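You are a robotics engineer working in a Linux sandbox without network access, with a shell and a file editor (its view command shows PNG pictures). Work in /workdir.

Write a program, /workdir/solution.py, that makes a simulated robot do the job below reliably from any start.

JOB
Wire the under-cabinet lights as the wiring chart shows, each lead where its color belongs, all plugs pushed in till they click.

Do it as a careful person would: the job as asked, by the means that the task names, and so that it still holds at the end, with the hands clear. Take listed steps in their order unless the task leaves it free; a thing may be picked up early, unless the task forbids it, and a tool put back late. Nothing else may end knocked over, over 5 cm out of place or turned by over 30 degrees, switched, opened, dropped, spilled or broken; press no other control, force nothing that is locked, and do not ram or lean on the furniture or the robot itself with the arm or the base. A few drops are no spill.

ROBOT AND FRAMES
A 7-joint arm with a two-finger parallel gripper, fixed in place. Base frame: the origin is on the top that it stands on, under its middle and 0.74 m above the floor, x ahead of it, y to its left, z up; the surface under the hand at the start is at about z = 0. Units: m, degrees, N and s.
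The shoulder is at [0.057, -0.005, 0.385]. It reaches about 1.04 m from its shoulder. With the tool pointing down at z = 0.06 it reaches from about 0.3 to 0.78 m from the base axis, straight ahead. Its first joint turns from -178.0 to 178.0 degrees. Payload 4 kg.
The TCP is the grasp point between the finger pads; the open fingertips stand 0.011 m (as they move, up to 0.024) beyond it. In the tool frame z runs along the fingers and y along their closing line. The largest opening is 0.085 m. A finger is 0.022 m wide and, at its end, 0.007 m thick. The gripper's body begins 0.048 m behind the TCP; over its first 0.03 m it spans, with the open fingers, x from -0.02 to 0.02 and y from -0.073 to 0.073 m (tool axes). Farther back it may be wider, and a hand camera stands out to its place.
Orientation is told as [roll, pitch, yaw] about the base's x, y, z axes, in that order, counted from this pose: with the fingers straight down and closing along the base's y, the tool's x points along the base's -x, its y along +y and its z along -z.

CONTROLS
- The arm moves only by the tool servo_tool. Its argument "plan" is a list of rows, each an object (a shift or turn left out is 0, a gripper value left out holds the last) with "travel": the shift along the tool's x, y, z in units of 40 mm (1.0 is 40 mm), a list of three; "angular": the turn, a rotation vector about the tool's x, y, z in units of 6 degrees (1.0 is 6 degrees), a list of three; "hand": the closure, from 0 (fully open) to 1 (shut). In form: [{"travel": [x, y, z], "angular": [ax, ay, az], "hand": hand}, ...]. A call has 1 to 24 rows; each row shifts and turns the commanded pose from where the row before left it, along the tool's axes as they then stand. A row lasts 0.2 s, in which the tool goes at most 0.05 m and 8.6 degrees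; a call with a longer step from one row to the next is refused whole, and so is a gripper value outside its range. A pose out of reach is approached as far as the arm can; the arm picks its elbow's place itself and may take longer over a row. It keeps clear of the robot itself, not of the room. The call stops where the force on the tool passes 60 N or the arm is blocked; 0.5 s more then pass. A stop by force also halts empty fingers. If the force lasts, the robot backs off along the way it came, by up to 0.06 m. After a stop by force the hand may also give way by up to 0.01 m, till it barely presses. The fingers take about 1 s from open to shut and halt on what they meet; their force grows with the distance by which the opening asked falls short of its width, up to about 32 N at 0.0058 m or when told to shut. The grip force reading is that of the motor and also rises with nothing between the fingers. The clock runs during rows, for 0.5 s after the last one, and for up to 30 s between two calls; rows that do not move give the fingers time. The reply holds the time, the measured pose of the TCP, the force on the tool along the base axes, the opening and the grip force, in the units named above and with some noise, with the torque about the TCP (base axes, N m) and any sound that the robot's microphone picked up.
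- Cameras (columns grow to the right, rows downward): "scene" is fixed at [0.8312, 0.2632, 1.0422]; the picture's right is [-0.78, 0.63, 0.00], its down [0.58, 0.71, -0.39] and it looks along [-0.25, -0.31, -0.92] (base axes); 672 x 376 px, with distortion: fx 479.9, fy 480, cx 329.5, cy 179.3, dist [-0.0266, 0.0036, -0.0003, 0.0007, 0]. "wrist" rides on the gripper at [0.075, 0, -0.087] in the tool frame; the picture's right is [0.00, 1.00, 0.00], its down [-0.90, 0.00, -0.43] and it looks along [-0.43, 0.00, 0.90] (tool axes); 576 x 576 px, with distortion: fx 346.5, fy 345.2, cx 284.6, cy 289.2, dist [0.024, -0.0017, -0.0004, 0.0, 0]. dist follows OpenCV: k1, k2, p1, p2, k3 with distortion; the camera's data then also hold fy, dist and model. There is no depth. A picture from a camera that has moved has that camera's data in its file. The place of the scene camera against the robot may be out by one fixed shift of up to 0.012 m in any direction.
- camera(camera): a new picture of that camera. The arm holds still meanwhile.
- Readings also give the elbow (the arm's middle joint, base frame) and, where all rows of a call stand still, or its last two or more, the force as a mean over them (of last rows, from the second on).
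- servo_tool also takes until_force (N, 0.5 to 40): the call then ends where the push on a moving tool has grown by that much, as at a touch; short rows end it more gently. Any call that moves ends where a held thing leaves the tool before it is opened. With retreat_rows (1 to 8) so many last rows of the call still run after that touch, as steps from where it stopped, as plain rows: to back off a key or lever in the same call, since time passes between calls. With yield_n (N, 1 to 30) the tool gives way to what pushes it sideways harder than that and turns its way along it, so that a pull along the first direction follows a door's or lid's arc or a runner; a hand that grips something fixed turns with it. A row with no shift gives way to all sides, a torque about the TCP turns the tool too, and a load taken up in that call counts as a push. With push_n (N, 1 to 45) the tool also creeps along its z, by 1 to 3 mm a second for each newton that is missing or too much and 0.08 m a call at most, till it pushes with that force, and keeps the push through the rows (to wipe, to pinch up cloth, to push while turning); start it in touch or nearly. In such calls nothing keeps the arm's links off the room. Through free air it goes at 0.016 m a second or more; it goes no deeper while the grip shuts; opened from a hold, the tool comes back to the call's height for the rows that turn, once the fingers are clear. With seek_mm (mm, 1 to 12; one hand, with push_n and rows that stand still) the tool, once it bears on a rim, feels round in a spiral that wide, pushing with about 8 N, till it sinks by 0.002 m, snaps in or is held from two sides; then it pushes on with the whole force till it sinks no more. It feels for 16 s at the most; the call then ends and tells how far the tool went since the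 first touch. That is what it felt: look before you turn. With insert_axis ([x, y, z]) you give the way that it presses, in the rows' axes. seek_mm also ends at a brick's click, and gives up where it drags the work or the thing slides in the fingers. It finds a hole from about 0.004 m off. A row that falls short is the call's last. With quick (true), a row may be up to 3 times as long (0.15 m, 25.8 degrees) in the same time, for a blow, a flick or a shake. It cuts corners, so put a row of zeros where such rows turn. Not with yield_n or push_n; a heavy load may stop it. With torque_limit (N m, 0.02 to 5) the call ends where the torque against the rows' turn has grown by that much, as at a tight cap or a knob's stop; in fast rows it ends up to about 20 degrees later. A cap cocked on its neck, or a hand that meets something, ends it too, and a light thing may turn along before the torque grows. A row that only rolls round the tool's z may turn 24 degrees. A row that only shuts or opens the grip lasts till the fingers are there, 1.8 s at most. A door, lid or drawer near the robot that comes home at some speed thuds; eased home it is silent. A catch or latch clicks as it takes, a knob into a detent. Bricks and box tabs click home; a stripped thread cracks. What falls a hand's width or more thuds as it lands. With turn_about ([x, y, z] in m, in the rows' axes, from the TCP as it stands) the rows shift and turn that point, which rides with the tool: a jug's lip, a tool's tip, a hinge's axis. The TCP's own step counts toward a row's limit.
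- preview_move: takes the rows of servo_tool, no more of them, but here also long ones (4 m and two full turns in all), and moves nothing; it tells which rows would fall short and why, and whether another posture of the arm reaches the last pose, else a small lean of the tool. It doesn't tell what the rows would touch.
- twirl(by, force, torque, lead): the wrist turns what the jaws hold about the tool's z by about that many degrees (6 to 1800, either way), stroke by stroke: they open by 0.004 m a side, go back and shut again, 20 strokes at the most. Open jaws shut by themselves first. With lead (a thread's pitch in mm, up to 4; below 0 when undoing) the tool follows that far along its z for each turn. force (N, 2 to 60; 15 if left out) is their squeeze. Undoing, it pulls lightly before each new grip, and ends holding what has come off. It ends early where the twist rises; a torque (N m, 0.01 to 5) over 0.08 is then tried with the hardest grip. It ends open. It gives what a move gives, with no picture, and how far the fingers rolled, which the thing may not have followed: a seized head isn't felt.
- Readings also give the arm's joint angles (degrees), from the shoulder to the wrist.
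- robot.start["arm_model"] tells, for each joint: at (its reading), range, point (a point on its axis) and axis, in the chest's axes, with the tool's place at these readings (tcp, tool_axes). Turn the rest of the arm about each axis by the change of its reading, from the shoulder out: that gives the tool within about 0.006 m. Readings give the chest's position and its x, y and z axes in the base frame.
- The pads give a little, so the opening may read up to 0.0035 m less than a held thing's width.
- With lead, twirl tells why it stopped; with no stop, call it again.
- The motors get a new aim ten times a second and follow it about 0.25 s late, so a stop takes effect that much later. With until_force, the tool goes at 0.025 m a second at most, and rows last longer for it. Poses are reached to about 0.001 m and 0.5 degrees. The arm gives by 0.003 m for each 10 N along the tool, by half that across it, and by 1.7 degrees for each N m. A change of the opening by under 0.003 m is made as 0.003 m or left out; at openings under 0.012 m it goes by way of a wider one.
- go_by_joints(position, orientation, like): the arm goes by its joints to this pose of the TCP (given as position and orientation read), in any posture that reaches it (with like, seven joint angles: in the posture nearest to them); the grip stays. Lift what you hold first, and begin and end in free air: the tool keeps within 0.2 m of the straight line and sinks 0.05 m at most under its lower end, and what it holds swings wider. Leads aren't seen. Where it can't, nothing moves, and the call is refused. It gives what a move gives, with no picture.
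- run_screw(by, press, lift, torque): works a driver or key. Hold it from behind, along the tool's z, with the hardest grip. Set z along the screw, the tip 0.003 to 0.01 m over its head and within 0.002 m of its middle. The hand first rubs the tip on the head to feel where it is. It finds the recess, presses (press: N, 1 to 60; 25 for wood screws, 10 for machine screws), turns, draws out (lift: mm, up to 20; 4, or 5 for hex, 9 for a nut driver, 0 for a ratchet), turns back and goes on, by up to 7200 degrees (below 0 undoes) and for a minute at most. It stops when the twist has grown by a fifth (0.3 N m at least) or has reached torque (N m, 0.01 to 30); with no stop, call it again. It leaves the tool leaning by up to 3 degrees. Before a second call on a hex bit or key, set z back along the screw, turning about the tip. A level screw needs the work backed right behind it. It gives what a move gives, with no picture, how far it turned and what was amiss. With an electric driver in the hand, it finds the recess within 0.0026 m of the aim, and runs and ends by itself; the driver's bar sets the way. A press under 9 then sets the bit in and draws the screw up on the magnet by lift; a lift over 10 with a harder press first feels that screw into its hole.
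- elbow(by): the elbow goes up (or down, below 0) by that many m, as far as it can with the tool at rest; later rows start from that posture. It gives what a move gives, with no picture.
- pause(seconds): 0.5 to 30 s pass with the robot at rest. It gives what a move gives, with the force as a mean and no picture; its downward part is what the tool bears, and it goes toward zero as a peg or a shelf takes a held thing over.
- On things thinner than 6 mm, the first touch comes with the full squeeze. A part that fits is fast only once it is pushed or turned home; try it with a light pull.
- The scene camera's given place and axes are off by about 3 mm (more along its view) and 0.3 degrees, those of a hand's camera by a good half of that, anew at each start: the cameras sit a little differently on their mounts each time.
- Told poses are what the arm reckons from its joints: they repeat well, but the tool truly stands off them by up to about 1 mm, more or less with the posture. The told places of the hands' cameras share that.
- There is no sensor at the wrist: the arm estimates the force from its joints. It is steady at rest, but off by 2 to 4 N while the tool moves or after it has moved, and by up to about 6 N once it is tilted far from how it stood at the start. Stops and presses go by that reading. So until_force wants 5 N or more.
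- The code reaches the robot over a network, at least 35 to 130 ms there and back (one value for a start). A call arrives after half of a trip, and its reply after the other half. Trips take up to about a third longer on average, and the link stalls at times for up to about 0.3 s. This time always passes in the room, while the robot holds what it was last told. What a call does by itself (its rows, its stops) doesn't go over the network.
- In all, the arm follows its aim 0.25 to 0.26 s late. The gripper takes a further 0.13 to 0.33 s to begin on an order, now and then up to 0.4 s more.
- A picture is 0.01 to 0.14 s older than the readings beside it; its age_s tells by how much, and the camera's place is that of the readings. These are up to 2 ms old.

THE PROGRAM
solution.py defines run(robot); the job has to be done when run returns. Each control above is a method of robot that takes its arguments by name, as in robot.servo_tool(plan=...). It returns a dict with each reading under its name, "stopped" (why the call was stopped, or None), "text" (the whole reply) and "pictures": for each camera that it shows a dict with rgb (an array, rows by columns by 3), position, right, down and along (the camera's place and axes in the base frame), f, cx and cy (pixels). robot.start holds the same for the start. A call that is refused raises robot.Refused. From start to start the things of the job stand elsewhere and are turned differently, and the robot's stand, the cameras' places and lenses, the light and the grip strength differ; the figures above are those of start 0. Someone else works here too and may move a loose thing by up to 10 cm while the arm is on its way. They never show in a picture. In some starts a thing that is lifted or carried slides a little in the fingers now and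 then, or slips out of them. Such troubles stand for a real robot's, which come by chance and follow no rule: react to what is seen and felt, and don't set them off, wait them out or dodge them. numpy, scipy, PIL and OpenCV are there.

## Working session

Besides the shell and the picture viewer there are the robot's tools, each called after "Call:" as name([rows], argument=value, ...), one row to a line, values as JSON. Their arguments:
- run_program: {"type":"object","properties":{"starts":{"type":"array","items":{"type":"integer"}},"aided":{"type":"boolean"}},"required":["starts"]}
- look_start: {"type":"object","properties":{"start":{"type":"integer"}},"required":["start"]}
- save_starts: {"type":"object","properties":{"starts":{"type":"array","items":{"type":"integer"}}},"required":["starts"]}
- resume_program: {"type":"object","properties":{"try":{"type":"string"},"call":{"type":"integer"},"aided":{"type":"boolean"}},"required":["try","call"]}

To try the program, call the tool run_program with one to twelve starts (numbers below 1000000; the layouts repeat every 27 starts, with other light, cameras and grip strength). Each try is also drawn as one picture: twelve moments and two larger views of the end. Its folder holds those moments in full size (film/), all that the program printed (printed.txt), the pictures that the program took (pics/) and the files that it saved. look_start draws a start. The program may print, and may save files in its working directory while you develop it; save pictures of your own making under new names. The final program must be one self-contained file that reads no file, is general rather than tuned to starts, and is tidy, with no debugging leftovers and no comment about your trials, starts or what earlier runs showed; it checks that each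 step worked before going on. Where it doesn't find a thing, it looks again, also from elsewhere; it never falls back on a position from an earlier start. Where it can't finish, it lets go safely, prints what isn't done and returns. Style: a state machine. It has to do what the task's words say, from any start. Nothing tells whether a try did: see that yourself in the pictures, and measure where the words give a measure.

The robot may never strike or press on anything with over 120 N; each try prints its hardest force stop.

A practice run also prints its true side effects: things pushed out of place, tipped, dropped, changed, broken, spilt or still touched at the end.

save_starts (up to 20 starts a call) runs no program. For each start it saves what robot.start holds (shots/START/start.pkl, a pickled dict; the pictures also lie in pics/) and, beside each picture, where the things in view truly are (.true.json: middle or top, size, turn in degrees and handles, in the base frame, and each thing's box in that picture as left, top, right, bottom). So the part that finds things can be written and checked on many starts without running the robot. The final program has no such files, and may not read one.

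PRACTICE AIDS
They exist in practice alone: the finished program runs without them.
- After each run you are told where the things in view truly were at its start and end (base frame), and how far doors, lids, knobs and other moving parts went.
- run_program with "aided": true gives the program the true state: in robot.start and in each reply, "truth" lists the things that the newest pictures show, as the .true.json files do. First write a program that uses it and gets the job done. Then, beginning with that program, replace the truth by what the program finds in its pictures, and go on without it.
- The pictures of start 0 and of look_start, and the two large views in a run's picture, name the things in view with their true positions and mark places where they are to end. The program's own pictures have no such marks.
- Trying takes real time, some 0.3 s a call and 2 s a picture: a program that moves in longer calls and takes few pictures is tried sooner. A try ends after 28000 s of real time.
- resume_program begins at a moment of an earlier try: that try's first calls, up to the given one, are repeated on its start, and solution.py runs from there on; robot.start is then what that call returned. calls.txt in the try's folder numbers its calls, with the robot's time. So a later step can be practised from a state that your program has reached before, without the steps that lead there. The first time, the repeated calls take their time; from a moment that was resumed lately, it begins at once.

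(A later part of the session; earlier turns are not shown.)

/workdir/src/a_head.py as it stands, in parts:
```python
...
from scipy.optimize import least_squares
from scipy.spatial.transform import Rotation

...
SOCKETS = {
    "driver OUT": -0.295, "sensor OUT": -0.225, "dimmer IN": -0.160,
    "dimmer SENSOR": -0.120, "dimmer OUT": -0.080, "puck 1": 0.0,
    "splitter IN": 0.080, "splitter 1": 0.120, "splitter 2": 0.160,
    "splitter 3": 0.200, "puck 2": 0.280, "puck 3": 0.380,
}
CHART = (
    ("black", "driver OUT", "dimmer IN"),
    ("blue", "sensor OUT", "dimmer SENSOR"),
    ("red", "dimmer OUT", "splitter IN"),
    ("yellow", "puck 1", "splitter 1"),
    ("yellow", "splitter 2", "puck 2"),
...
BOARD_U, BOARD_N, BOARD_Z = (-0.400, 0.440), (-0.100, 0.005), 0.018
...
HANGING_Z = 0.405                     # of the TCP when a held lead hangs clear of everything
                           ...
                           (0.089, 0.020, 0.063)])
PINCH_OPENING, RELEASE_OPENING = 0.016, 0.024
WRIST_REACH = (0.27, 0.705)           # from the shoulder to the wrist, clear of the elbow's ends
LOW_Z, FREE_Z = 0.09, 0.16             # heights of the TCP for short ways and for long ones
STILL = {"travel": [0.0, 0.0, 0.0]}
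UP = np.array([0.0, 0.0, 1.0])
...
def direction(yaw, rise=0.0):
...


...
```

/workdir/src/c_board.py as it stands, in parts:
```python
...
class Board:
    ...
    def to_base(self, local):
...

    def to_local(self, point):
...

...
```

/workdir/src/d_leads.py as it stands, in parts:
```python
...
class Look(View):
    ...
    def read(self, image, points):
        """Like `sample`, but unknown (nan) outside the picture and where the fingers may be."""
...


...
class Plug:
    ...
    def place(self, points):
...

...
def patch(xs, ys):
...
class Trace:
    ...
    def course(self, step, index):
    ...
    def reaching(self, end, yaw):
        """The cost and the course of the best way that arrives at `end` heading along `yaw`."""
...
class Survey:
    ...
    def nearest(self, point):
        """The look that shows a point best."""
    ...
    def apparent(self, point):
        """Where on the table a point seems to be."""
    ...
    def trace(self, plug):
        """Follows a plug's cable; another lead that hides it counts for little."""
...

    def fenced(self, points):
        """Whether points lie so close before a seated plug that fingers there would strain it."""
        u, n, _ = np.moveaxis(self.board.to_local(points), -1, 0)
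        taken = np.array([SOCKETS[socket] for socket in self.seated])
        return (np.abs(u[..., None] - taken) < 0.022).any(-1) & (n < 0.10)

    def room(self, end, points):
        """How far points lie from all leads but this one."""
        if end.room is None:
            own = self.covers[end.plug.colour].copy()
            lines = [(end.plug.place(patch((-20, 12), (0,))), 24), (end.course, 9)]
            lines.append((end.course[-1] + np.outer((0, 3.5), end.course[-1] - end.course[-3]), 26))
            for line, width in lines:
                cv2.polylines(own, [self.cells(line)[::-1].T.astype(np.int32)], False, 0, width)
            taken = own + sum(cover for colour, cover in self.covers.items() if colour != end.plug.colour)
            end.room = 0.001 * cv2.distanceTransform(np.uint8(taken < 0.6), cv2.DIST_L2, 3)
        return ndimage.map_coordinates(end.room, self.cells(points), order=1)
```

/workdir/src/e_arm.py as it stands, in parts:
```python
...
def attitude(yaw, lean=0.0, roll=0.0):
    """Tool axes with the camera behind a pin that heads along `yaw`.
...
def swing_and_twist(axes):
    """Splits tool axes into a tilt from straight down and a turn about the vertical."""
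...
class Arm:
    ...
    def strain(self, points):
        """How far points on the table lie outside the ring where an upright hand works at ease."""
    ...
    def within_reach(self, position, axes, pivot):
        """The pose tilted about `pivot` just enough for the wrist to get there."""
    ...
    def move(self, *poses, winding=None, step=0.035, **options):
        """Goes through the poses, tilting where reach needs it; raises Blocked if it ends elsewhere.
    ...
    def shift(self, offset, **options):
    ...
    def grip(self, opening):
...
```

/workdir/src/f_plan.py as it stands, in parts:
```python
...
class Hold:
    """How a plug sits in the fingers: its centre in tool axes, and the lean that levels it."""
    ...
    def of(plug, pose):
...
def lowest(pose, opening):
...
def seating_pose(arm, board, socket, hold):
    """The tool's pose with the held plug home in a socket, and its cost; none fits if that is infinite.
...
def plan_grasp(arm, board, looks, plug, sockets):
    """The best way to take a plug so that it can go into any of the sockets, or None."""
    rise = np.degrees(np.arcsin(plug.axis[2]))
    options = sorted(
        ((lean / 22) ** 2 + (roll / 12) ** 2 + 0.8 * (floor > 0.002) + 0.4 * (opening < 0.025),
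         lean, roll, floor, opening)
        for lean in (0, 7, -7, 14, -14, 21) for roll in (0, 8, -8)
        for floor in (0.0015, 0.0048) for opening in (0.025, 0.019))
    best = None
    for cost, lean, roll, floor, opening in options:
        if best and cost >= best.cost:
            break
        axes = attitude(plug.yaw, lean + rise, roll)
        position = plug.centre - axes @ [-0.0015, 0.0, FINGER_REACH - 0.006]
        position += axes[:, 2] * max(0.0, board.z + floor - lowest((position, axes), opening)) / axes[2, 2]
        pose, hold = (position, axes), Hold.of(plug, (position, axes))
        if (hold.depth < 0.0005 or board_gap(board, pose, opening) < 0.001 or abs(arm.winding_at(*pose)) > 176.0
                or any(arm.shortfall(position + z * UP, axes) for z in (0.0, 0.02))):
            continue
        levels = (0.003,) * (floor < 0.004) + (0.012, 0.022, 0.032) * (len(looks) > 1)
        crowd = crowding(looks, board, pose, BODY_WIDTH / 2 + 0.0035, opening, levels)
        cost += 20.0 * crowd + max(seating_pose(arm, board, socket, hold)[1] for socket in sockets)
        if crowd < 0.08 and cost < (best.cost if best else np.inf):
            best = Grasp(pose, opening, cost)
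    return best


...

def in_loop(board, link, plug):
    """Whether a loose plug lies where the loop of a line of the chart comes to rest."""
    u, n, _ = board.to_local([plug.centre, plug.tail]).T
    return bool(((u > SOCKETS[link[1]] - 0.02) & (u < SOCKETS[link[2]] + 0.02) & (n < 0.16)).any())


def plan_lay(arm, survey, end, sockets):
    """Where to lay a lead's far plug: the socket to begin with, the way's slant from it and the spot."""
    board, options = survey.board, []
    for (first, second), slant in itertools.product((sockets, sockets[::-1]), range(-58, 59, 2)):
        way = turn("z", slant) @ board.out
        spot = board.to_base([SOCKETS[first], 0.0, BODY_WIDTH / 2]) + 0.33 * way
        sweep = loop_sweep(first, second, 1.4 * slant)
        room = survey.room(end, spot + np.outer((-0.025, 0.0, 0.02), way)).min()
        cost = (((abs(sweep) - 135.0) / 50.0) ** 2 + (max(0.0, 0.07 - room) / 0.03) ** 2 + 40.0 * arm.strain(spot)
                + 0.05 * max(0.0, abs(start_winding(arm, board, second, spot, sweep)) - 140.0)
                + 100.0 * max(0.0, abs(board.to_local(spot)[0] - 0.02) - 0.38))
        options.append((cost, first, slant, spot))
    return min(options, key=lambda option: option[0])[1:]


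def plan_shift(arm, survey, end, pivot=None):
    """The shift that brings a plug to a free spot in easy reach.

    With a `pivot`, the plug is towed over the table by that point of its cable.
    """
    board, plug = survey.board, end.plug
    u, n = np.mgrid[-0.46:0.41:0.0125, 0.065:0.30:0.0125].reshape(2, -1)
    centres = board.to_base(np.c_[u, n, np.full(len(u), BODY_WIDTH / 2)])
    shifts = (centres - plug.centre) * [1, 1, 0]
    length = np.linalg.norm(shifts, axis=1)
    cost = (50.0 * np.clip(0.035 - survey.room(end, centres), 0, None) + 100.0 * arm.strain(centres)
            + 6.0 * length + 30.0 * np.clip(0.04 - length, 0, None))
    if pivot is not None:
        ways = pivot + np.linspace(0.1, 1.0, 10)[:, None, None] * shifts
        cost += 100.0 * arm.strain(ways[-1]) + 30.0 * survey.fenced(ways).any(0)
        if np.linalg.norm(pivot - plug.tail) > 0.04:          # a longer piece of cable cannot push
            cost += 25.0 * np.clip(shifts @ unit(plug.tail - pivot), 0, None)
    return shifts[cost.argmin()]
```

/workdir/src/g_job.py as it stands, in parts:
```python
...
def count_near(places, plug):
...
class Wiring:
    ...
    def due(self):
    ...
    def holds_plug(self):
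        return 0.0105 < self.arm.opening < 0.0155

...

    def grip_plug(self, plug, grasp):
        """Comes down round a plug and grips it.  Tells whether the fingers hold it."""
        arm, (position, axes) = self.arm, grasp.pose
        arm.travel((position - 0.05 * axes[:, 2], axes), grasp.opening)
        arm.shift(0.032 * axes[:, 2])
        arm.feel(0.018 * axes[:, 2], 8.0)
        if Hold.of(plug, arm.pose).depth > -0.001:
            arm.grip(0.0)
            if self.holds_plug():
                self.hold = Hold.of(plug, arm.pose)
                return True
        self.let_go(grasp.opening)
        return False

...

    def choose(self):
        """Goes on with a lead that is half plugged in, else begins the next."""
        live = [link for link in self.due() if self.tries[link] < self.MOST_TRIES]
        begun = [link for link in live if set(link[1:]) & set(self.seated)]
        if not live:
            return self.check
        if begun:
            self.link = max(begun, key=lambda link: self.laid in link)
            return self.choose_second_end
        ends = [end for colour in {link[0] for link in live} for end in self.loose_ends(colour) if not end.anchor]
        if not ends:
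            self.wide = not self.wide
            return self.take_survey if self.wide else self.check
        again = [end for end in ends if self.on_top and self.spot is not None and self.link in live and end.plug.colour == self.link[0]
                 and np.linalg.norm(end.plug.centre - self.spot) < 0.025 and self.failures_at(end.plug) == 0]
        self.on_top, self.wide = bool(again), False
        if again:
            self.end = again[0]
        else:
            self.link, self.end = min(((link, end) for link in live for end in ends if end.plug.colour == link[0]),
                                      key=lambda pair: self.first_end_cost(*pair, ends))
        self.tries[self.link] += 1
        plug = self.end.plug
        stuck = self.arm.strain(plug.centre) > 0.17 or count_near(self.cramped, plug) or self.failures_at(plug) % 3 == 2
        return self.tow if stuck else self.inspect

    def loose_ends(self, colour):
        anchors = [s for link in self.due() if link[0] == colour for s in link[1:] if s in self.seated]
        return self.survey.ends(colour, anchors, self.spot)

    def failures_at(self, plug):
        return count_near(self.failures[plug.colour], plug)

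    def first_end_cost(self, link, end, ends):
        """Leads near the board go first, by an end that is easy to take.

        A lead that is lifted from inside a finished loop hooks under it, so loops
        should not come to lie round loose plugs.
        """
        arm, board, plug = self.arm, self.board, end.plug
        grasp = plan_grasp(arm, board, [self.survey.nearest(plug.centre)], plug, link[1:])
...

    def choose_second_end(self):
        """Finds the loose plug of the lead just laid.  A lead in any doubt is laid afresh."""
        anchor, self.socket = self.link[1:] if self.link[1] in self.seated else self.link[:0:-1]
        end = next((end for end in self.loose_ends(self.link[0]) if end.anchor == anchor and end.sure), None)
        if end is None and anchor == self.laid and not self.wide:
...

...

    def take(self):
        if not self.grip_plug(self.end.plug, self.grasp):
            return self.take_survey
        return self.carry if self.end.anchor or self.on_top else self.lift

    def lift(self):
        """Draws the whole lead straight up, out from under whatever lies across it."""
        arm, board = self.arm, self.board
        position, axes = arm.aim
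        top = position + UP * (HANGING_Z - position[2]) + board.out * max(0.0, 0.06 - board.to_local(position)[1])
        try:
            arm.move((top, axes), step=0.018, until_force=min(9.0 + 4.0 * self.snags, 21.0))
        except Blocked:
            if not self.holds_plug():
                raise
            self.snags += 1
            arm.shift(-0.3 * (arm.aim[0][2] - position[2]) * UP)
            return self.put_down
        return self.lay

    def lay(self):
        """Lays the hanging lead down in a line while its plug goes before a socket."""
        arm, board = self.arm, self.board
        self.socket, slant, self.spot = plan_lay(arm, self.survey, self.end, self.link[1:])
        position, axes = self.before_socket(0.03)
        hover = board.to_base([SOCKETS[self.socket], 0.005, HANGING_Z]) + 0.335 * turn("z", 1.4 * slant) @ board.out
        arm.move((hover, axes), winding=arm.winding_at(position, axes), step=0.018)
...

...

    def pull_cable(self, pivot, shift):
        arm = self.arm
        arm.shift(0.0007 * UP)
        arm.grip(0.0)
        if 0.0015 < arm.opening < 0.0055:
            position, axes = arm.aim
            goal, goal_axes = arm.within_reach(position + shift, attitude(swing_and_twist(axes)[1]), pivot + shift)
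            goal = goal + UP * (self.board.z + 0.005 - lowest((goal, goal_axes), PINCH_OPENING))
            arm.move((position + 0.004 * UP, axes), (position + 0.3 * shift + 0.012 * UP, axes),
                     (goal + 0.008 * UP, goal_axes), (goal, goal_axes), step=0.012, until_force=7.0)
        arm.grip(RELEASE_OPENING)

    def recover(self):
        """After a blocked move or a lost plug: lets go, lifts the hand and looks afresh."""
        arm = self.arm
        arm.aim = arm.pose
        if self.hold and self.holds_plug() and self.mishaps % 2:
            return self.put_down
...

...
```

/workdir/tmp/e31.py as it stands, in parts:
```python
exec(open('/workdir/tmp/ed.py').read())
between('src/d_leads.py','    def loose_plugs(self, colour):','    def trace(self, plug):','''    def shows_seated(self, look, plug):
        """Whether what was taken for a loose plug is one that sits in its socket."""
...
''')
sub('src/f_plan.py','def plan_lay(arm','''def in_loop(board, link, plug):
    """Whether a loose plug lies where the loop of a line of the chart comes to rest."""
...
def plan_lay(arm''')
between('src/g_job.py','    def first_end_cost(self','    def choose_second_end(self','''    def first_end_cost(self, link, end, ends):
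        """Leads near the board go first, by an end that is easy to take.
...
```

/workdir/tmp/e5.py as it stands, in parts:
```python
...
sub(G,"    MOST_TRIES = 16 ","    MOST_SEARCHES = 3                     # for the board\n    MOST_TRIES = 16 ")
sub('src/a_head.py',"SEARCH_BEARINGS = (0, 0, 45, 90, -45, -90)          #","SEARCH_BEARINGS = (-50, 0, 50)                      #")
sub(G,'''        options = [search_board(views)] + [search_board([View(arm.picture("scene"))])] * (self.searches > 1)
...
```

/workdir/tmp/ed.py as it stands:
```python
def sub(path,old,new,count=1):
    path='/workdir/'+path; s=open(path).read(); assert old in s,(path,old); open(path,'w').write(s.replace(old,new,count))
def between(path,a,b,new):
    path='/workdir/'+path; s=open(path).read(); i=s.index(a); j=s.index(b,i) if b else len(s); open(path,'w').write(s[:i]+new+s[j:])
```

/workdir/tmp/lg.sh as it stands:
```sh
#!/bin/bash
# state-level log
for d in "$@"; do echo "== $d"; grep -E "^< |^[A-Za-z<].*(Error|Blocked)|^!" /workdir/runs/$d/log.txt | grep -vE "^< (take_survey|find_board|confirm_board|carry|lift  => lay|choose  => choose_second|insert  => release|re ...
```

View /workdir/tmp/a.png

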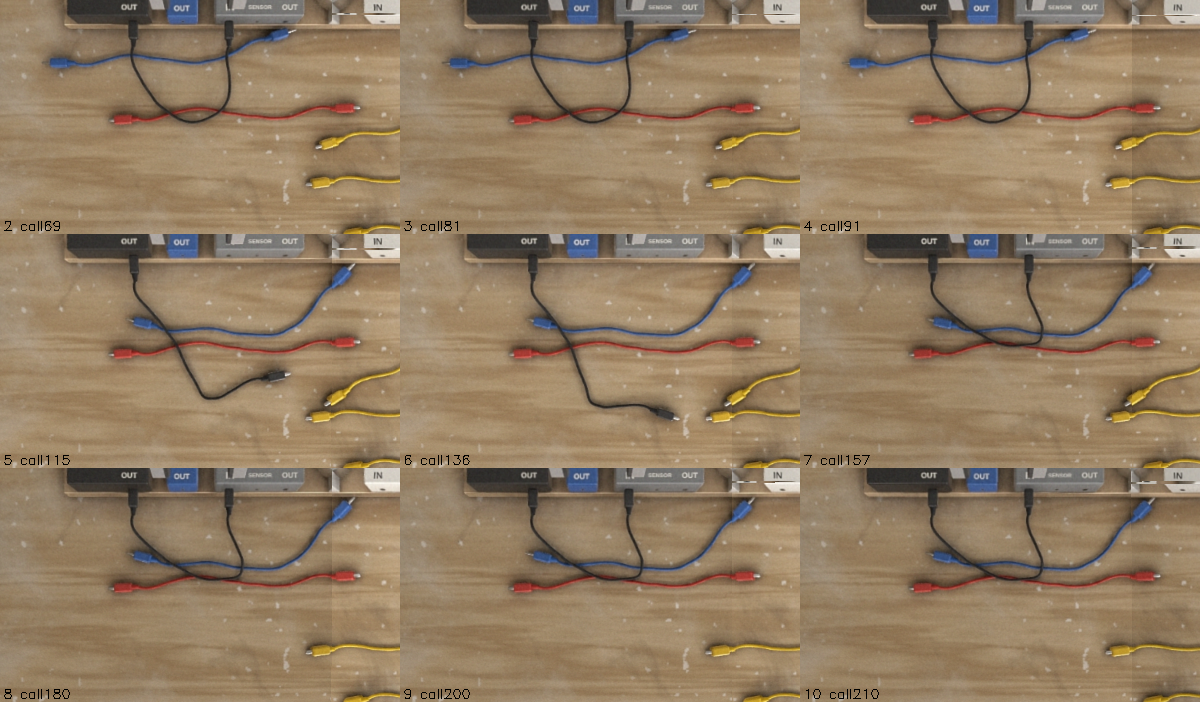

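```bash
cd /workdir && cat > tmp/e32.py <<'EOF'
exec(open('/workdir/tmp/ed.py').read())
between('src/d_leads.py','    def fenced(self, points):','    def room(self, end, points):','''    @functools.cached_property
    def fence(self):
        """Points on the seated plugs and on the finished loops."""
        points = [np.full((1, 3), np.inf)] + [plug.place(patch(range(-60, 1, 10), (0,))) for plug in self.seated.values()]
        for _, first, second in CHART:
            if first in self.seated and second in self.seated:
                goal = self.seated[second]
                points.append(self.trace(self.seated[first]).reaching(self.apparent(goal.tail), goal.yaw)[1])
        return KDTree(np.nan_to_num(np.vstack(points)[:, :2], posinf=9.0))

    def fenced(self, points):
        """Whether points lie so close to what is plugged in that fingers there would strain it."""
        return self.fence.query(points[..., :2])[0] < 0.02

''')
sub('src/d_leads.py','''        points = [np.full((1, 3), np.inf)] + [plug.place(patch(range(-60, 1, 10), (0,))) for plug in self.seated.values()]
''','''        points = [self.board.to_base([[0.0, BOARD_N[0], 0.0]])]
        points += [plug.place(patch(range(-60, 1, 10), (0,))) for plug in self.seated.values()]
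''')
sub('src/d_leads.py','KDTree(np.nan_to_num(np.vstack(points)[:, :2], posinf=9.0))','KDTree(np.vstack(points)[:, :2])')
sub('src/d_leads.py','"""Points on the seated plugs and on the finished loops."""','"""Points on the board, the seated plugs and the finished loops."""')
sub('src/a_head.py','from scipy.spatial.transform','from scipy.spatial import KDTree\nfrom scipy.spatial.transform')
sub('src/f_plan.py','30.0 * survey.fenced(ways).any(0)','100.0 * survey.fenced(ways).mean(0)')
between('src/f_plan.py','def in_loop(','def plan_lay(','''def in_loop(board, link, points):
    """Whether any of the points lies where the loop of a line of the chart comes to rest."""
    u, n, _ = board.to_local(points).T
    return bool(((u > SOCKETS[link[1]] - 0.02) & (u < SOCKETS[link[2]] + 0.02) & (n < 0.16)).any())


def plan_lift(arm, board, covered):
    """Waypoints that lift a held plug until its lead hangs free.

    A lead that is `covered` by a loop is first drawn outward, the way that the loop opens.
    """
    position = arm.aim[0]
    top = np.r_[position[:2], HANGING_Z]
    for distance in (0.18, 0.14, 0.10) if covered else ():
        goal = top + distance * board.out
        if np.linalg.norm(goal - arm.shoulder) < 0.88 and np.linalg.norm(goal[:2]) > 0.28:
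            return [position + distance * (0.85 * board.out + 0.6 * UP), goal]
    return [top + board.out * max(0.0, 0.06 - board.to_local(position)[1])]


''')
sub('src/f_plan.py','''        cost += 20.0 * crowd + max(seating_pose(arm, board, socket, hold)[1] for socket in sockets)''',
'''        cost += 20.0 * crowd + max((seating_pose(arm, board, s, hold)[1] for s in sockets), default=0.0)''')
between('src/g_job.py','    def choose(self):','    def choose_second_end(self','''    def choose(self):
        """Goes on with a lead that is half plugged in, else begins the next."""
        live = [link for link in self.due() if self.tries[link] < self.MOST_TRIES]
        begun = [link for link in live if set(link[1:]) & set(self.seated)]
        if begun:
            self.link = max(begun, key=lambda link: self.laid in link)
            return self.choose_second_end
        if not live:
            return self.check
        ends = [end for colour in sorted({link[0] for link in live})
                for end in self.loose_ends(colour) if not end.anchor]
        if not ends:
            self.wide = not self.wide
            return self.take_survey if self.wide else self.check
        again = [end for end in ends if self.on_top and self.link in live and self.was_put_down(end.plug)]
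        self.on_top, self.wide = bool(again), False
        self.end = again[0] if again else min(ends, key=self.first_end_cost)
        plug = self.end.plug
        if not again:
            self.link = min((link for link in live if link[0] == plug.colour),
                            key=lambda link: self.link_cost(link, ends))
        self.tries[self.link] += 1
        stuck = self.arm.strain(plug.centre) > 0.17 or count_near(self.cramped, plug)
        return self.tow if stuck or self.failures_at(plug) % 3 == 2 else self.inspect

    def loose_ends(self, colour):
        anchors = [s for link in self.due() if link[0] == colour for s in link[1:] if s in self.seated]
        return self.survey.ends(colour, anchors, self.spot)

    def failures_at(self, plug):
        return count_near(self.failures[plug.colour], plug)

    def was_put_down(self, plug):
        return (self.spot is not None and plug.colour == self.link[0] and not self.failures_at(plug)
                and np.linalg.norm(plug.centre - self.spot) < 0.025)

    def covered(self, points):
        return any(in_loop(self.board, link, points) for link in CHART if link not in self.due())

    def first_end_cost(self, end):
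        """Leads near the board go first, before loops cover them, and by an end that is easy to take."""
        board, plug = self.board, end.plug
        grasp = plan_grasp(self.arm, board, [self.survey.nearest(plug.centre)], plug, ())
        effort = min(0.3 * grasp.cost, 1.0) if grasp else 1.2
        doubt = 0.6 * (not end.sure) + 8.0 * max(0.0, 1.15 - plug.score)
        history = 0.6 * count_near(self.cramped, plug) + 1.5 * self.failures_at(plug)
        hooked = self.covered([plug.centre, plug.tail])
        return 50.0 * min(board.to_local(end.course)[:, 1].mean(), 0.18) + effort + doubt + history + 3.5 * hooked

    def link_cost(self, link, ends):
        """A loop should not come to lie round the plugs of other leads."""
        others = [end.plug for end in ends
                  if end is not self.end and np.linalg.norm(end.plug.tail - self.end.course[-1]) > 0.02]
        return sum(in_loop(self.board, link, [plug.centre, plug.tail]) for plug in others) + 0.2 * self.tries[link]

''')
between('src/g_job.py','    def take(self):','    def lay(self):','''    def take(self):
        """A wide grip has caught a cable as well or, if it comes again, a plug that lies on its edge."""
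        plug = self.end.plug
        if not self.grip_plug(plug, self.grasp, WIDEST_GRIP if self.failures_at(plug) > 1 else FLAT_GRIP):
            return self.take_survey
        if self.arm.opening > FLAT_GRIP:
            centre = np.r_[plug.centre[:2], max(plug.centre[2], self.board.z + self.arm.opening / 2)]
            self.hold = Hold.of(Plug(plug.colour, centre, direction(plug.yaw)), self.arm.pose)
        return self.carry if self.end.anchor or self.on_top else self.lift

    def lift(self):
        """Draws the whole lead up, out from under whatever lies across it."""
        arm, (start, axes) = self.arm, self.arm.aim
        way = plan_lift(arm, self.board, self.covered(self.end.course))
        try:
            arm.move(*((point, axes) for point in way), step=0.018,
                     until_force=min(9.0 + 4.0 * self.snags, 21.0))
        except Blocked:
            if not self.holds_plug():
                raise
            self.snags += 1
            arm.shift(0.3 * (start - arm.aim[0]))
            return self.put_down
        return self.lay

''')
sub('src/g_job.py','return 0.0105 < self.arm.opening < 0.0155','return NARROWEST_GRIP < self.arm.opening < WIDEST_GRIP')
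sub('src/g_job.py','def grip_plug(self, plug, grasp):','def grip_plug(self, plug, grasp, widest=WIDEST_GRIP):')
sub('src/g_job.py','''            if self.holds_plug():
                self.hold = Hold.of(plug, arm.pose)''','''            if NARROWEST_GRIP < arm.opening < widest:
                self.hold = Hold.of(plug, arm.pose)''')
sub('src/a_head.py','PINCH_OPENING, RELEASE_OPENING = 0.016, 0.024\n','PINCH_OPENING, RELEASE_OPENING = 0.016, 0.024\nNARROWEST_GRIP, FLAT_GRIP, WIDEST_GRIP = 0.0105, 0.0155, 0.0195      # openings with a plug held\n')
between('src/g_job.py','    def pull_cable(self','    def recover(self','''    def pull_cable(self, pivot, shift):
        arm = self.arm
        arm.shift(0.0007 * UP)
        arm.grip(0.0)
        if 0.0015 < arm.opening < 0.0055:
            position, axes = arm.aim
            upright = attitude(swing_and_twist(axes)[1])
            goal, goal_axes = arm.within_reach(position + shift, upright, pivot + shift)
            goal = goal + UP * (self.board.z + 0.005 - lowest((goal, goal_axes), PINCH_OPENING))
            try:
                arm.move((position + 0.004 * UP, axes), (position + 0.3 * shift + 0.012 * UP, axes),
                         (goal + 0.008 * UP, goal_axes), (goal, goal_axes), step=0.012, until_force=6.0)
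            except Blocked:
                arm.shift(0.4 * (position - arm.aim[0]) * [1, 1, 0])
        arm.grip(PINCH_OPENING)

''')
EOF
python tmp/e32.py && ./build.sh && echo ok
```

```text
ok
```

Call:
run_program(starts=[32,43,3,35,39,33])

```text
start 32: the program ran to its end; ended at 919 s after 418 calls; force stops 0; side effects: none; picture: runs/029_start32/film.png
truly, at the start (base frame, m): black lead middle [0.331, -0.092, 0.004]; black plug middle [0.215, -0.209, 0.007], turned 136.0 degrees; black plug middle [0.439, 0.031, 0.007], turned 57.0 degrees; blue lead middle [0.431, -0.083, 0.003]; blue plug middle [0.321, -0.211, 0.007], turned 105.0 degrees; blue plug middle [0.541, 0.046, 0.007], turned 94.0 degrees; red lead middle [0.43, -0.02, 0.004]; red plug middle [0.333, -0.149, 0.007], turned 66.0 degrees; red plug middle [0.542, 0.1, 0.007], turned 140.0 degrees; yellow lead middle [0.712, 0.23, 0.003]; yellow plug middle [0.592, 0.114, 0.007], turned -24.0 degrees; yellow plug middle [0.832, 0.346, 0.007], turned -27.0 degrees; yellow lead middle [0.777, 0.082, 0.003]; yellow plug middle [0.652, -0.029, 0.007], turned -25.0 degrees; yellow plug middle [0.903, 0.192, 0.007], turned -29.0 degrees; yellow lead middle [0.683, 0.1, 0.003]
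truly, at the end (base frame, m): black lead middle [0.393, -0.132, 0.016]; black plug middle [0.377, -0.031, 0.032], turned -7.0 degrees; black plug middle [0.282, -0.126, 0.033], turned 55.0 degrees; blue lead middle [0.39, -0.096, 0.015]; blue plug middle [0.329, -0.075, 0.032], turned -125.0 degrees; blue plug middle [0.404, -0.001, 0.032], turned -144.0 degrees; red lead middle [0.548, 0.019, 0.027]; red plug middle [0.549, 0.137, 0.032], turned -148.0 degrees; red plug middle [0.435, 0.025, 0.033], turned 86.0 degrees; yellow lead middle [0.688, 0.165, 0.016]; yellow plug middle [0.603, 0.195, 0.032], turned -46.0 degrees; yellow plug middle [0.688, 0.279, 0.032], turned 6.0 degrees; yellow lead middle [0.587, 0.057, 0.024]; yellow plug middle [0.575, 0.167, 0.033], turned -47.0 degrees; yellow plug middle [0.49, 0.082, 0.033], turned 158.0 degrees; yellow lead middle [0.748, 0.231, 0.015]
seated 12 calls 418 t 919.1 mishaps 0 seeks 2 refused 0 pops 0 {'inspect>take_survey': 3, 'choose>tow': 2, 'insert>seek': 2, 'seek>release': 2, 'insert>level': 2, 'level>release': 1, 'level>withdraw': 1, 'withdraw>put_down': 1, 'put_down>take_survey': 1}

start 43: the program ran to its end; ended at 860 s after 393 calls; force stops 0; side effects: none; picture: runs/029_start43/film.png
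truly, at the start (base frame, m): black lead middle [0.589, 0.311, 0.003]; black plug middle [0.752, 0.284, 0.007], turned -85.0 degrees; black plug middle [0.425, 0.336, 0.007], turned -146.0 degrees; blue lead middle [0.701, 0.321, 0.003]; blue plug middle [0.869, 0.323, 0.007], turned -114.0 degrees; blue plug middle [0.537, 0.296, 0.007], turned -163.0 degrees; red lead middle [0.544, 0.405, 0.003]; red plug middle [0.711, 0.413, 0.007], turned -117.0 degrees; red plug middle [0.378, 0.396, 0.007], turned -107.0 degrees; yellow lead middle [0.243, 0.4, 0.003]; yellow plug middle [0.402, 0.449, 0.007], turned 129.0 degrees; yellow plug middle [0.083, 0.35, 0.007], turned 127.0 degrees; yellow lead middle [0.251, 0.486, 0.003]; yellow plug middle [0.416, 0.508, 0.007], turned 121.0 degrees; yellow plug middle [0.085, 0.464, 0.007], turned 117.0 degrees; yellow lead middle [0.201, 0.555, 0.003]
truly, at the end (base frame, m): black lead middle [0.61, 0.37, 0.015]; black plug middle [0.554, 0.289, 0.032], turned -103.0 degrees; black plug middle [0.69, 0.288, 0.032], turned -169.0 degrees; blue lead middle [0.559, 0.375, 0.017]; blue plug middle [0.515, 0.286, 0.032], turned 53.0 degrees; blue plug middle [0.62, 0.286, 0.032], turned -164.0 degrees; red lead middle [0.389, 0.369, 0.016]; red plug middle [0.315, 0.288, 0.033], turned 93.0 degrees; red plug middle [0.475, 0.288, 0.032], turned -111.0 degrees; yellow lead middle [0.185, 0.373, 0.016]; yellow plug middle [0.235, 0.289, 0.033], turned 88.0 degrees; yellow plug middle [0.115, 0.288, 0.033], turned -109.0 degrees; yellow lead middle [0.113, 0.367, 0.022]; yellow plug middle [0.015, 0.288, 0.033], turned 102.0 degrees; yellow plug middle [0.195, 0.288, 0.033], turned -92.0 degrees; yellow lead middle [0.345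, 0.373, 0.017]
seated 12 calls 392 t 859.9 mishaps 0 seeks 0 refused 1 pops 1 {'inspect>take_survey': 2, 'choose>tow': 1, 'take>take_survey': 2, 'choose_second_end>unplug': 1, 'unplug>lift': 1}

start 3: the program ran to its end; ended at 714 s after 314 calls; force stops 0; side effects: none; picture: runs/029_start3/film.png
truly, at the start (base frame, m): black lead middle [0.569, -0.108, 0.003]; black plug middle [0.701, -0.21, 0.007], turned -151.0 degrees; black plug middle [0.437, -0.006, 0.007], turned -159.0 degrees; blue lead middle [0.624, -0.196, 0.003]; blue plug middle [0.752, -0.307, 0.007], turned -172.0 degrees; blue plug middle [0.496, -0.085, 0.007], turned 179.0 degrees; red lead middle [0.682, -0.002, 0.003]; red plug middle [0.756, -0.151, 0.007], turned 176.0 degrees; red plug middle [0.607, 0.147, 0.007], turned -173.0 degrees; yellow lead middle [0.27, 0.214, 0.004]; yellow plug middle [0.396, 0.112, 0.007], turned -162.0 degrees; yellow lead middle [0.263, 0.224, 0.003]; yellow plug middle [0.332, 0.074, 0.007], turned 66.0 degrees; yellow lead middle [0.415, 0.29, 0.003]; yellow plug middle [0.488, 0.14, 0.007], turned 48.0 degrees; yellow plug middle [0.342, 0.44, 0.007], turned 45.0 degrees
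truly, at the end (base frame, m): black lead middle [0.627, -0.1, 0.017]; black plug middle [0.621, -0.213, 0.032], turned 28.0 degrees; black plug middle [0.526, -0.118, 0.033], turned -134.0 degrees; blue lead middle [0.59, -0.06, 0.016]; blue plug middle [0.57, -0.165, 0.032], turned -43.0 degrees; blue plug middle [0.496, -0.091, 0.032], turned 130.0 degrees; red lead middle [0.466, 0.058, 0.019]; red plug middle [0.356, 0.052, 0.033], turned 117.0 degrees; red plug middle [0.469, -0.061, 0.032], turned -150.0 degrees; yellow lead middle [0.323, 0.205, 0.016]; yellow plug middle [0.299, 0.109, 0.032], turned 14.0 degrees; yellow plug middle [0.215, 0.193, 0.033], turned -152.0 degrees; yellow lead middle [0.438, 0.09, 0.017]; yellow plug middle [0.328, 0.08, 0.033], turned 115.0 degrees; yellow plug middle [0.413, -0.005, 0.033], turned -150.0 degrees; yellow lead middle [0.267, 0.252, 0.02]
seated 12 calls 314 t 714.0 mishaps 0 seeks 0 refused 0 pops 0 {'insert>level': 1, 'level>release': 1}

start 35: the program ran to its end; ended at 789 s after 350 calls; force stops 0; side effects: none; picture: runs/029_start35/film.png
truly, at the start (base frame, m): black lead middle [0.382, -0.075, 0.004]; black plug middle [0.268, -0.197, 0.007], turned 45.0 degrees; black plug middle [0.494, 0.049, 0.007], turned 141.0 degrees; blue lead middle [0.332, -0.149, 0.003]; blue plug middle [0.181, -0.225, 0.007], turned 85.0 degrees; blue plug middle [0.484, -0.073, 0.007], turned 75.0 degrees; red lead middle [0.488, -0.161, 0.003]; red plug middle [0.39, -0.296, 0.007], turned 114.0 degrees; red plug middle [0.585, -0.025, 0.007], turned 125.0 degrees; yellow lead middle [0.693, 0.26, 0.003]; yellow plug middle [0.583, 0.135, 0.007], turned -20.0 degrees; yellow plug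 middle [0.803, 0.385, 0.007], turned -22.0 degrees; yellow lead middle [0.69, 0.158, 0.003]; yellow plug middle [0.569, 0.042, 0.007], turned -22.0 degrees; yellow plug middle [0.81, 0.273, 0.007], turned -27.0 degrees; yellow lead middle [0.785, 0.122, 0.003]
truly, at the end (base frame, m): black lead middle [0.394, -0.132, 0.016]; black plug middle [0.282, -0.126, 0.033], turned -126.0 degrees; black plug middle [0.377, -0.031, 0.032], turned 146.0 degrees; blue lead middle [0.436, -0.094, 0.016]; blue plug middle [0.329, -0.075, 0.032], turned 179.0 degrees; blue plug middle [0.404, -0.001, 0.032], turned 164.0 degrees; red lead middle [0.552, 0.03, 0.016]; red plug middle [0.434, 0.026, 0.032], turned -48.0 degrees; red plug middle [0.547, 0.139, 0.032], turned -176.0 degrees; yellow lead middle [0.699, 0.171, 0.016]; yellow plug middle [0.688, 0.28, 0.032], turned -112.0 degrees; yellow plug middle [0.603, 0.196, 0.032], turned -128.0 degrees; yellow lead middle [0.746, 0.229, 0.017]; yellow plug middle [0.759, 0.351, 0.032], turned 41.0 degrees; yellow plug middle [0.632, 0.224, 0.032], turned 152.0 degrees; yellow lead middle [0.587, 0.058, 0.016]
seated 12 calls 350 t 789.1 mishaps 0 seeks 1 refused 0 pops 1 {'insert>seek': 1, 'seek>release': 1, 'insert>level': 1, 'level>release': 1, 'inspect>unplug': 1, 'unplug>lift': 1}

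start 39: the program ran to its end; ended at 879 s after 403 calls; force stops 0; side effects: none; picture: runs/029_start39/film.png
truly, at the start (base frame, m): black lead middle [0.656, -0.295, 0.003]; black plug middle [0.785, -0.401, 0.007], turned -153.0 degrees; black plug middle [0.527, -0.19, 0.007], turned -160.0 degrees; blue lead middle [0.665, -0.12, 0.003]; blue plug middle [0.81, -0.208, 0.007], turned -161.0 degrees; blue plug middle [0.521, -0.032, 0.007], turned -170.0 degrees; red lead middle [0.563, -0.14, 0.003]; red plug middle [0.715, -0.207, 0.007], turned -144.0 degrees; red plug middle [0.41, -0.073, 0.007], turned -133.0 degrees; yellow lead middle [0.305, 0.063, 0.003]; yellow plug middle [0.438, -0.039, 0.007], turned 74.0 degrees; yellow plug middle [0.173, 0.164, 0.007], turned 72.0 degrees; yellow lead middle [0.449, 0.159, 0.003]; yellow plug middle [0.564, 0.039, 0.007], turned 68.0 degrees; yellow plug middle [0.334, 0.28, 0.007], turned 63.0 degrees; yellow lead middle [0.372, 0.176, 0.003]
truly, at the end (base frame, m): black lead middle [0.662, -0.206, 0.016]; black plug middle [0.657, -0.319, 0.033], turned 36.0 degrees; black plug middle [0.561, -0.224, 0.032], turned -178.0 degrees; blue lead middle [0.625, -0.165, 0.018]; blue plug middle [0.605, -0.271, 0.032], turned 1.0 degrees; blue plug middle [0.531, -0.197, 0.032], turned 178.0 degrees; red lead middle [0.503, -0.05, 0.016]; red plug middle [0.504, -0.167, 0.032], turned -32.0 degrees; red plug middle [0.391, -0.054, 0.032], turned -176.0 degrees; yellow lead middle [0.359, 0.098, 0.015]; yellow plug middle [0.335, 0.002, 0.032], turned 97.0 degrees; yellow plug middle [0.25, 0.087, 0.033], turned -55.0 degrees; yellow lead middle [0.473, -0.016, 0.017];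 yellow plug middle [0.363, -0.026, 0.032], turned 119.0 degrees; yellow plug middle [0.448, -0.111, 0.032], turned -156.0 degrees; yellow lead middle [0.303, 0.144, 0.02]
seated 12 calls 403 t 879.3 mishaps 0 seeks 0 refused 0 pops 0 {'inspect>take_survey': 5, 'choose>tow': 3}

start 33: the program ran to its end; ended at 672 s after 314 calls; force stops 0; side effects: none; picture: runs/029_start33/film.png
truly, at the start (base frame, m): black lead middle [0.307, -0.109, 0.003]; black plug middle [0.186, -0.223, 0.007], turned 134.0 degrees; black plug middle [0.429, 0.005, 0.007], turned 132.0 degrees; blue lead middle [0.393, -0.063, 0.003]; blue plug middle [0.266, -0.175, 0.007], turned 112.0 degrees; blue plug middle [0.52, 0.049, 0.007], turned 103.0 degrees; red lead middle [0.327, -0.17, 0.003]; red plug middle [0.197, -0.274, 0.007], turned 98.0 degrees; red plug middle [0.458, -0.067, 0.007], turned 109.0 degrees; yellow lead middle [0.736, 0.238, 0.003]; yellow plug middle [0.616, 0.122, 0.007], turned -24.0 degrees; yellow plug middle [0.856, 0.354, 0.007], turned -27.0 degrees; yellow lead middle [0.721, 0.011, 0.003]; yellow plug middle [0.589, -0.09, 0.007], turned -38.0 degrees; yellow plug middle [0.854, 0.113, 0.007], turned -43.0 degrees; yellow lead middle [0.797, 0.103, 0.003]
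truly, at the end (base frame, m): black lead middle [0.394, -0.132, 0.016]; black plug middle [0.377, -0.031, 0.033], turned -94.0 degrees; black plug middle [0.282, -0.126, 0.032], turned 45.0 degrees; blue lead middle [0.436, -0.094, 0.016]; blue plug middle [0.33, -0.075, 0.032], turned -25.0 degrees; blue plug middle [0.404, -0.001, 0.032], turned 179.0 degrees; red lead middle [0.553, 0.03, 0.019]; red plug middle [0.547, 0.139, 0.032], turned 30.0 degrees; red plug middle [0.434, 0.026, 0.033], turned 146.0 degrees; yellow lead middle [0.587, 0.058, 0.016]; yellow plug middle [0.575, 0.167, 0.032], turned 21.0 degrees; yellow plug middle [0.49, 0.082, 0.033], turned 140.0 degrees; yellow lead middle [0.746, 0.229, 0.017]; yellow plug middle [0.759, 0.351, 0.032], turned 42.0 degrees; yellow plug middle [0.632, 0.224, 0.033], turned 153.0 degrees; yellow lead middle [0.7, 0.171, 0.015]
seated 12 calls 314 t 671.6 mishaps 0 seeks 0 refused 0 pops 0 {}
```

```bash
cd /workdir && tmp/lg.sh 029_start32 | cut -c1-130 | head -48; tmp/lg.sh 029_start43 | cut -c1-130 | grep -B8 -A3 "unplug$"; tmp/lg.sh 029_start35 | cut -c1-130 | grep -B3 -A2 -E "unplug$|seek$|level$";  tmp/lg.sh 029_start39 | cut -c1-130 | grep -E "tow|take_survey"
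```

```text
== 029_start32
< calibrate [ 1.6 1.3 -0.7 -1.1 -5.5 0.1] => take_survey
< choose red [-274. 64.1 8. ] yaw -160 rise -0 sc 127 -> None => inspect
< inspect red [-276. 65.8 6.5] yaw -159 rise -0 sc 90 -> None cost 0.00 op 25 low 1.8 at [-275. 65.] => take
< take [-1.3 0. 19.3] -0.1 op 13.2 => lift
< lay splitter IN spot [-95. 280.] => insert
< choose_second_end red [-85.7 281.7 8. ] yaw -141 rise -0 sc 130 -> dimmer OUT bend -41 off [9. 2.] => inspect
< inspect red [-86.5 283.9 6.5] yaw -140 rise -0 sc 80 -> dimmer OUT cost 0.00 op 25 low 1.8 at [-85. 283.] => take
< take [-2. -0. 18.9] -0.3 op 13.2 => carry
< choose black [-400.8 23.4 8. ] yaw 173 rise -0 sc 124 -> dimmer OUT => inspect
< inspect black [-404.1 24.8 6.5] yaw 173 rise 0 sc 84 -> dimmer OUT => take_survey
< choose black [-400.9 23. 8. ] yaw 173 rise -0 sc 123 -> dimmer OUT => tow
< tow cost 0.93 op 0 low 4.5 at [-356. 30.] => take_survey
< choose black [-397.7 64. 8. ] yaw 174 rise -0 sc 121 -> dimmer OUT => inspect
< inspect black [-400.9 65. 6.5] yaw 173 rise 0 sc 86 -> dimmer OUT cost 0.35 op 25 low 1.8 at [-397. 66.] => take
< take [-1.4 0. 20.3] 7.1 op 13.2 => lift
< lay dimmer IN spot [-335. 280.] => insert
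< choose_second_end black [-324.2 285.3 8. ] yaw -136 rise -0 sc 126 -> driver OUT bend -36 off [11. 5.] => inspect
< inspect black [-323.9 286.3 6.5] yaw -137 rise 0 sc 84 -> driver OUT cost 0.35 op 25 low 1.8 at [-321. 284.] => take
< take [-1.1 0. 20.9] 6.9 op 13.2 => carry
< choose yellow [426.6 65.5 8. ] yaw -0 rise -0 sc 112 -> driver OUT => inspect
< inspect yellow [427.2 66.9 7.3] yaw 0 rise 5 sc 73 -> driver OUT => take_survey
< choose yellow [424.3 64.5 8. ] yaw 4 rise -0 sc 106 -> driver OUT => tow
< tow cost 1.18 op 16 low 0.3 at [334. 52.] => take_survey
< choose yellow [237.7 67.3 8. ] yaw 0 rise -0 sc 117 -> driver OUT => inspect
< inspect yellow [239.2 68.5 6.5] yaw -2 rise 0 sc 82 -> driver OUT cost 0.00 op 25 low 1.8 at [238. 68.] => take
< take [-1. -0. 18.9] 0.2 op 13.2 => lift
< lay puck 2 spot [ 86. 267.] => insert
< choose_second_end yellow [ 89.8 266.5 8. ] yaw -144 rise -0 sc 131 -> splitter 2 bend -58 off [ 4. -0.] => inspect
< inspect yellow [ 88.8 269.3 6.7] yaw -144 rise -1 sc 81 -> splitter 2 cost 0.00 op 25 low 1.8 at [ 90. 269.] => take
< take [-0.2 -0. 19. ] 0.5 op 13.2 => carry
< choose blue [ 7.1 83.9 8. ] yaw -2 rise -0 sc 133 -> splitter 2 => inspect
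< inspect blue [ 7. 84.8 6.5] yaw -2 rise -0 sc 92 -> splitter 2 cost 0.14 op 25 low 1.8 at [ 3. 85.] => take
< take [-1.9 -0. 21. ] 6.9 op 12.9 => lift
< lay dimmer SENSOR spot [-295. 280.] => insert
< insert => seek
< seek => release
< choose_second_end blue [-333.5 252.9 8. ] yaw -142 rise -0 sc 133 -> sensor OUT bend -6 off [-39. -27.] => inspect
< inspect blue [-334.5 254.7 6.5] yaw -141 rise -0 sc 91 -> sensor OUT cost 0.14 op 25 low 1.8 at [-331. 252.] => take
< take [-2.2 0. 21. ] 7.0 op 13.2 => carry
< insert => level
< level => release
< choose yellow [ 38.4 204. 8. ] yaw 176 rise -0 sc 137 -> sensor OUT => inspect
< inspect yellow [ 35.9 206.3 6.5] yaw 176 rise 0 sc 87 -> sensor OUT cost 0.00 op 25 low 1.8 at [ 37. 206.] => take
< take [-1. -0. 19.6] 0.1 op 13.2 => lift
< lay splitter 1 spot [-55. 280.] => insert
< insert => seek
< seek => release
< take [-1.1 -0. 21.2] 6.9 op 13.2 => lift
< lay splitter 2 spot [405. 221.] => insert
< choose_second_end yellow [368.8 226.1 8. ] yaw -6 rise -0 sc 115 -> puck 2 bend 70 off [-36. 5.] => inspect
< inspect yellow [370.4 226.4 7. ] yaw -8 rise -3 sc 85 -> puck 2 cost 2.52 op 19 low 1.4 at [372. 227.] => take
< take => take_survey
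< choose_second_end yellow [367.7 225.8 8. ] yaw -6 rise -0 sc 115 -> puck 2 bend 70 off [-37. 5.] => inspect
< inspect yellow [370.5 226.4 7.2] yaw -8 rise -4 sc 85 -> puck 2 cost 1.50 op 19 low 1.4 at [368. 223.] => take
< take => take_survey
< choose_second_end yellow [368.1 225.9 8. ] yaw -6 rise -0 sc 115 -> puck 2 bend 70 off [-37. 5.] => unplug
< unplug => lift
< lay splitter 2 spot [405. 221.] => insert
< choose_second_end yellow [391.7 200.4 8. ] yaw -12 rise -0 sc 116 -> puck 2 bend 64 off [-14. -20.] => inspect
< inspect blue [-116.6 117.6 6.6] yaw -19 rise -1 sc 91 -> driver OUT cost 0.14 op 25 low 1.4 at [-120. 116.] => take
< take [-1. -0. 20.4] 6.9 op 12.7 => lift
< lay dimmer SENSOR spot [-275. 291.] => insert
< insert => seek
< seek => release
< choose_second_end blue [-262.2 301.3 8. ] yaw -131 rise -0 sc 135 -> sensor OUT bend -27 off [13. 10.] => inspect
< inspect blue [-263.2 301.6 6.5] yaw -131 rise -0 sc 92 -> sensor OUT cost 0.14 op 25 low 1.4 at [-261. 299.] => take
< take [-1.1 0. 21.3] 7.1 op 13.3 => carry
< insert => level
< level => release
< choose yellow [29. 96.7 8. ] yaw 178 rise -0 sc 130 -> sensor OUT => inspect
--
< take [-1.4 0. 18.7] -0.1 op 13.3 => lift
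< lay puck 3 spot [195. 274.] => insert
< choose_second_end yellow [203.8 279.3 8. ] yaw -139 rise -0 sc 129 -> splitter 3 bend -59 off [8. 6.] => inspect
< inspect yellow [203.2 279.3 7. ] yaw -139 rise -3 sc 86 -> splitter 3 => unplug
< unplug => lift
< lay puck 3 spot [100. 175.] => insert
< calibrate [-0.8 -0.5 0.2 0.7 -1.6 -0.7] => take_survey
< inspect black [-443.7 46.2 6.5] yaw -174 rise -0 sc 90 -> puck 2 => take_survey
< inspect black [-111.1 13.7 6.5] yaw 6 rise 0 sc 88 -> puck 2 => take_survey
< choose black [-441.4 46.8 8. ] yaw -174 rise -0 sc 122 -> puck 2 => tow
< tow cost 1.80 op 0 low 4.0 at [-341. 25.] => take_survey
< inspect black [-54.8 10.5 6.5] yaw 15 rise 0 sc 82 -> puck 2 => take_survey
< inspect black [-385.1 43.1 6.5] yaw -179 rise 0 sc 86 -> puck 2 => take_survey
< choose black [-54.9 10.7 8. ] yaw 13 rise -0 sc 124 -> puck 2 => tow
< tow cost 0.98 op 16 low -0.2 at [-170. 45.] => take_survey
< inspect black [-418. 57.5 6.5] yaw 152 rise 0 sc 82 -> splitter IN => take_survey
< choose black [-415.7 58.4 8. ] yaw 152 rise 0 sc 119 -> splitter IN => tow
< tow cost 0.95 op 16 low -0.2 at [-358. 80.] => take_survey
```

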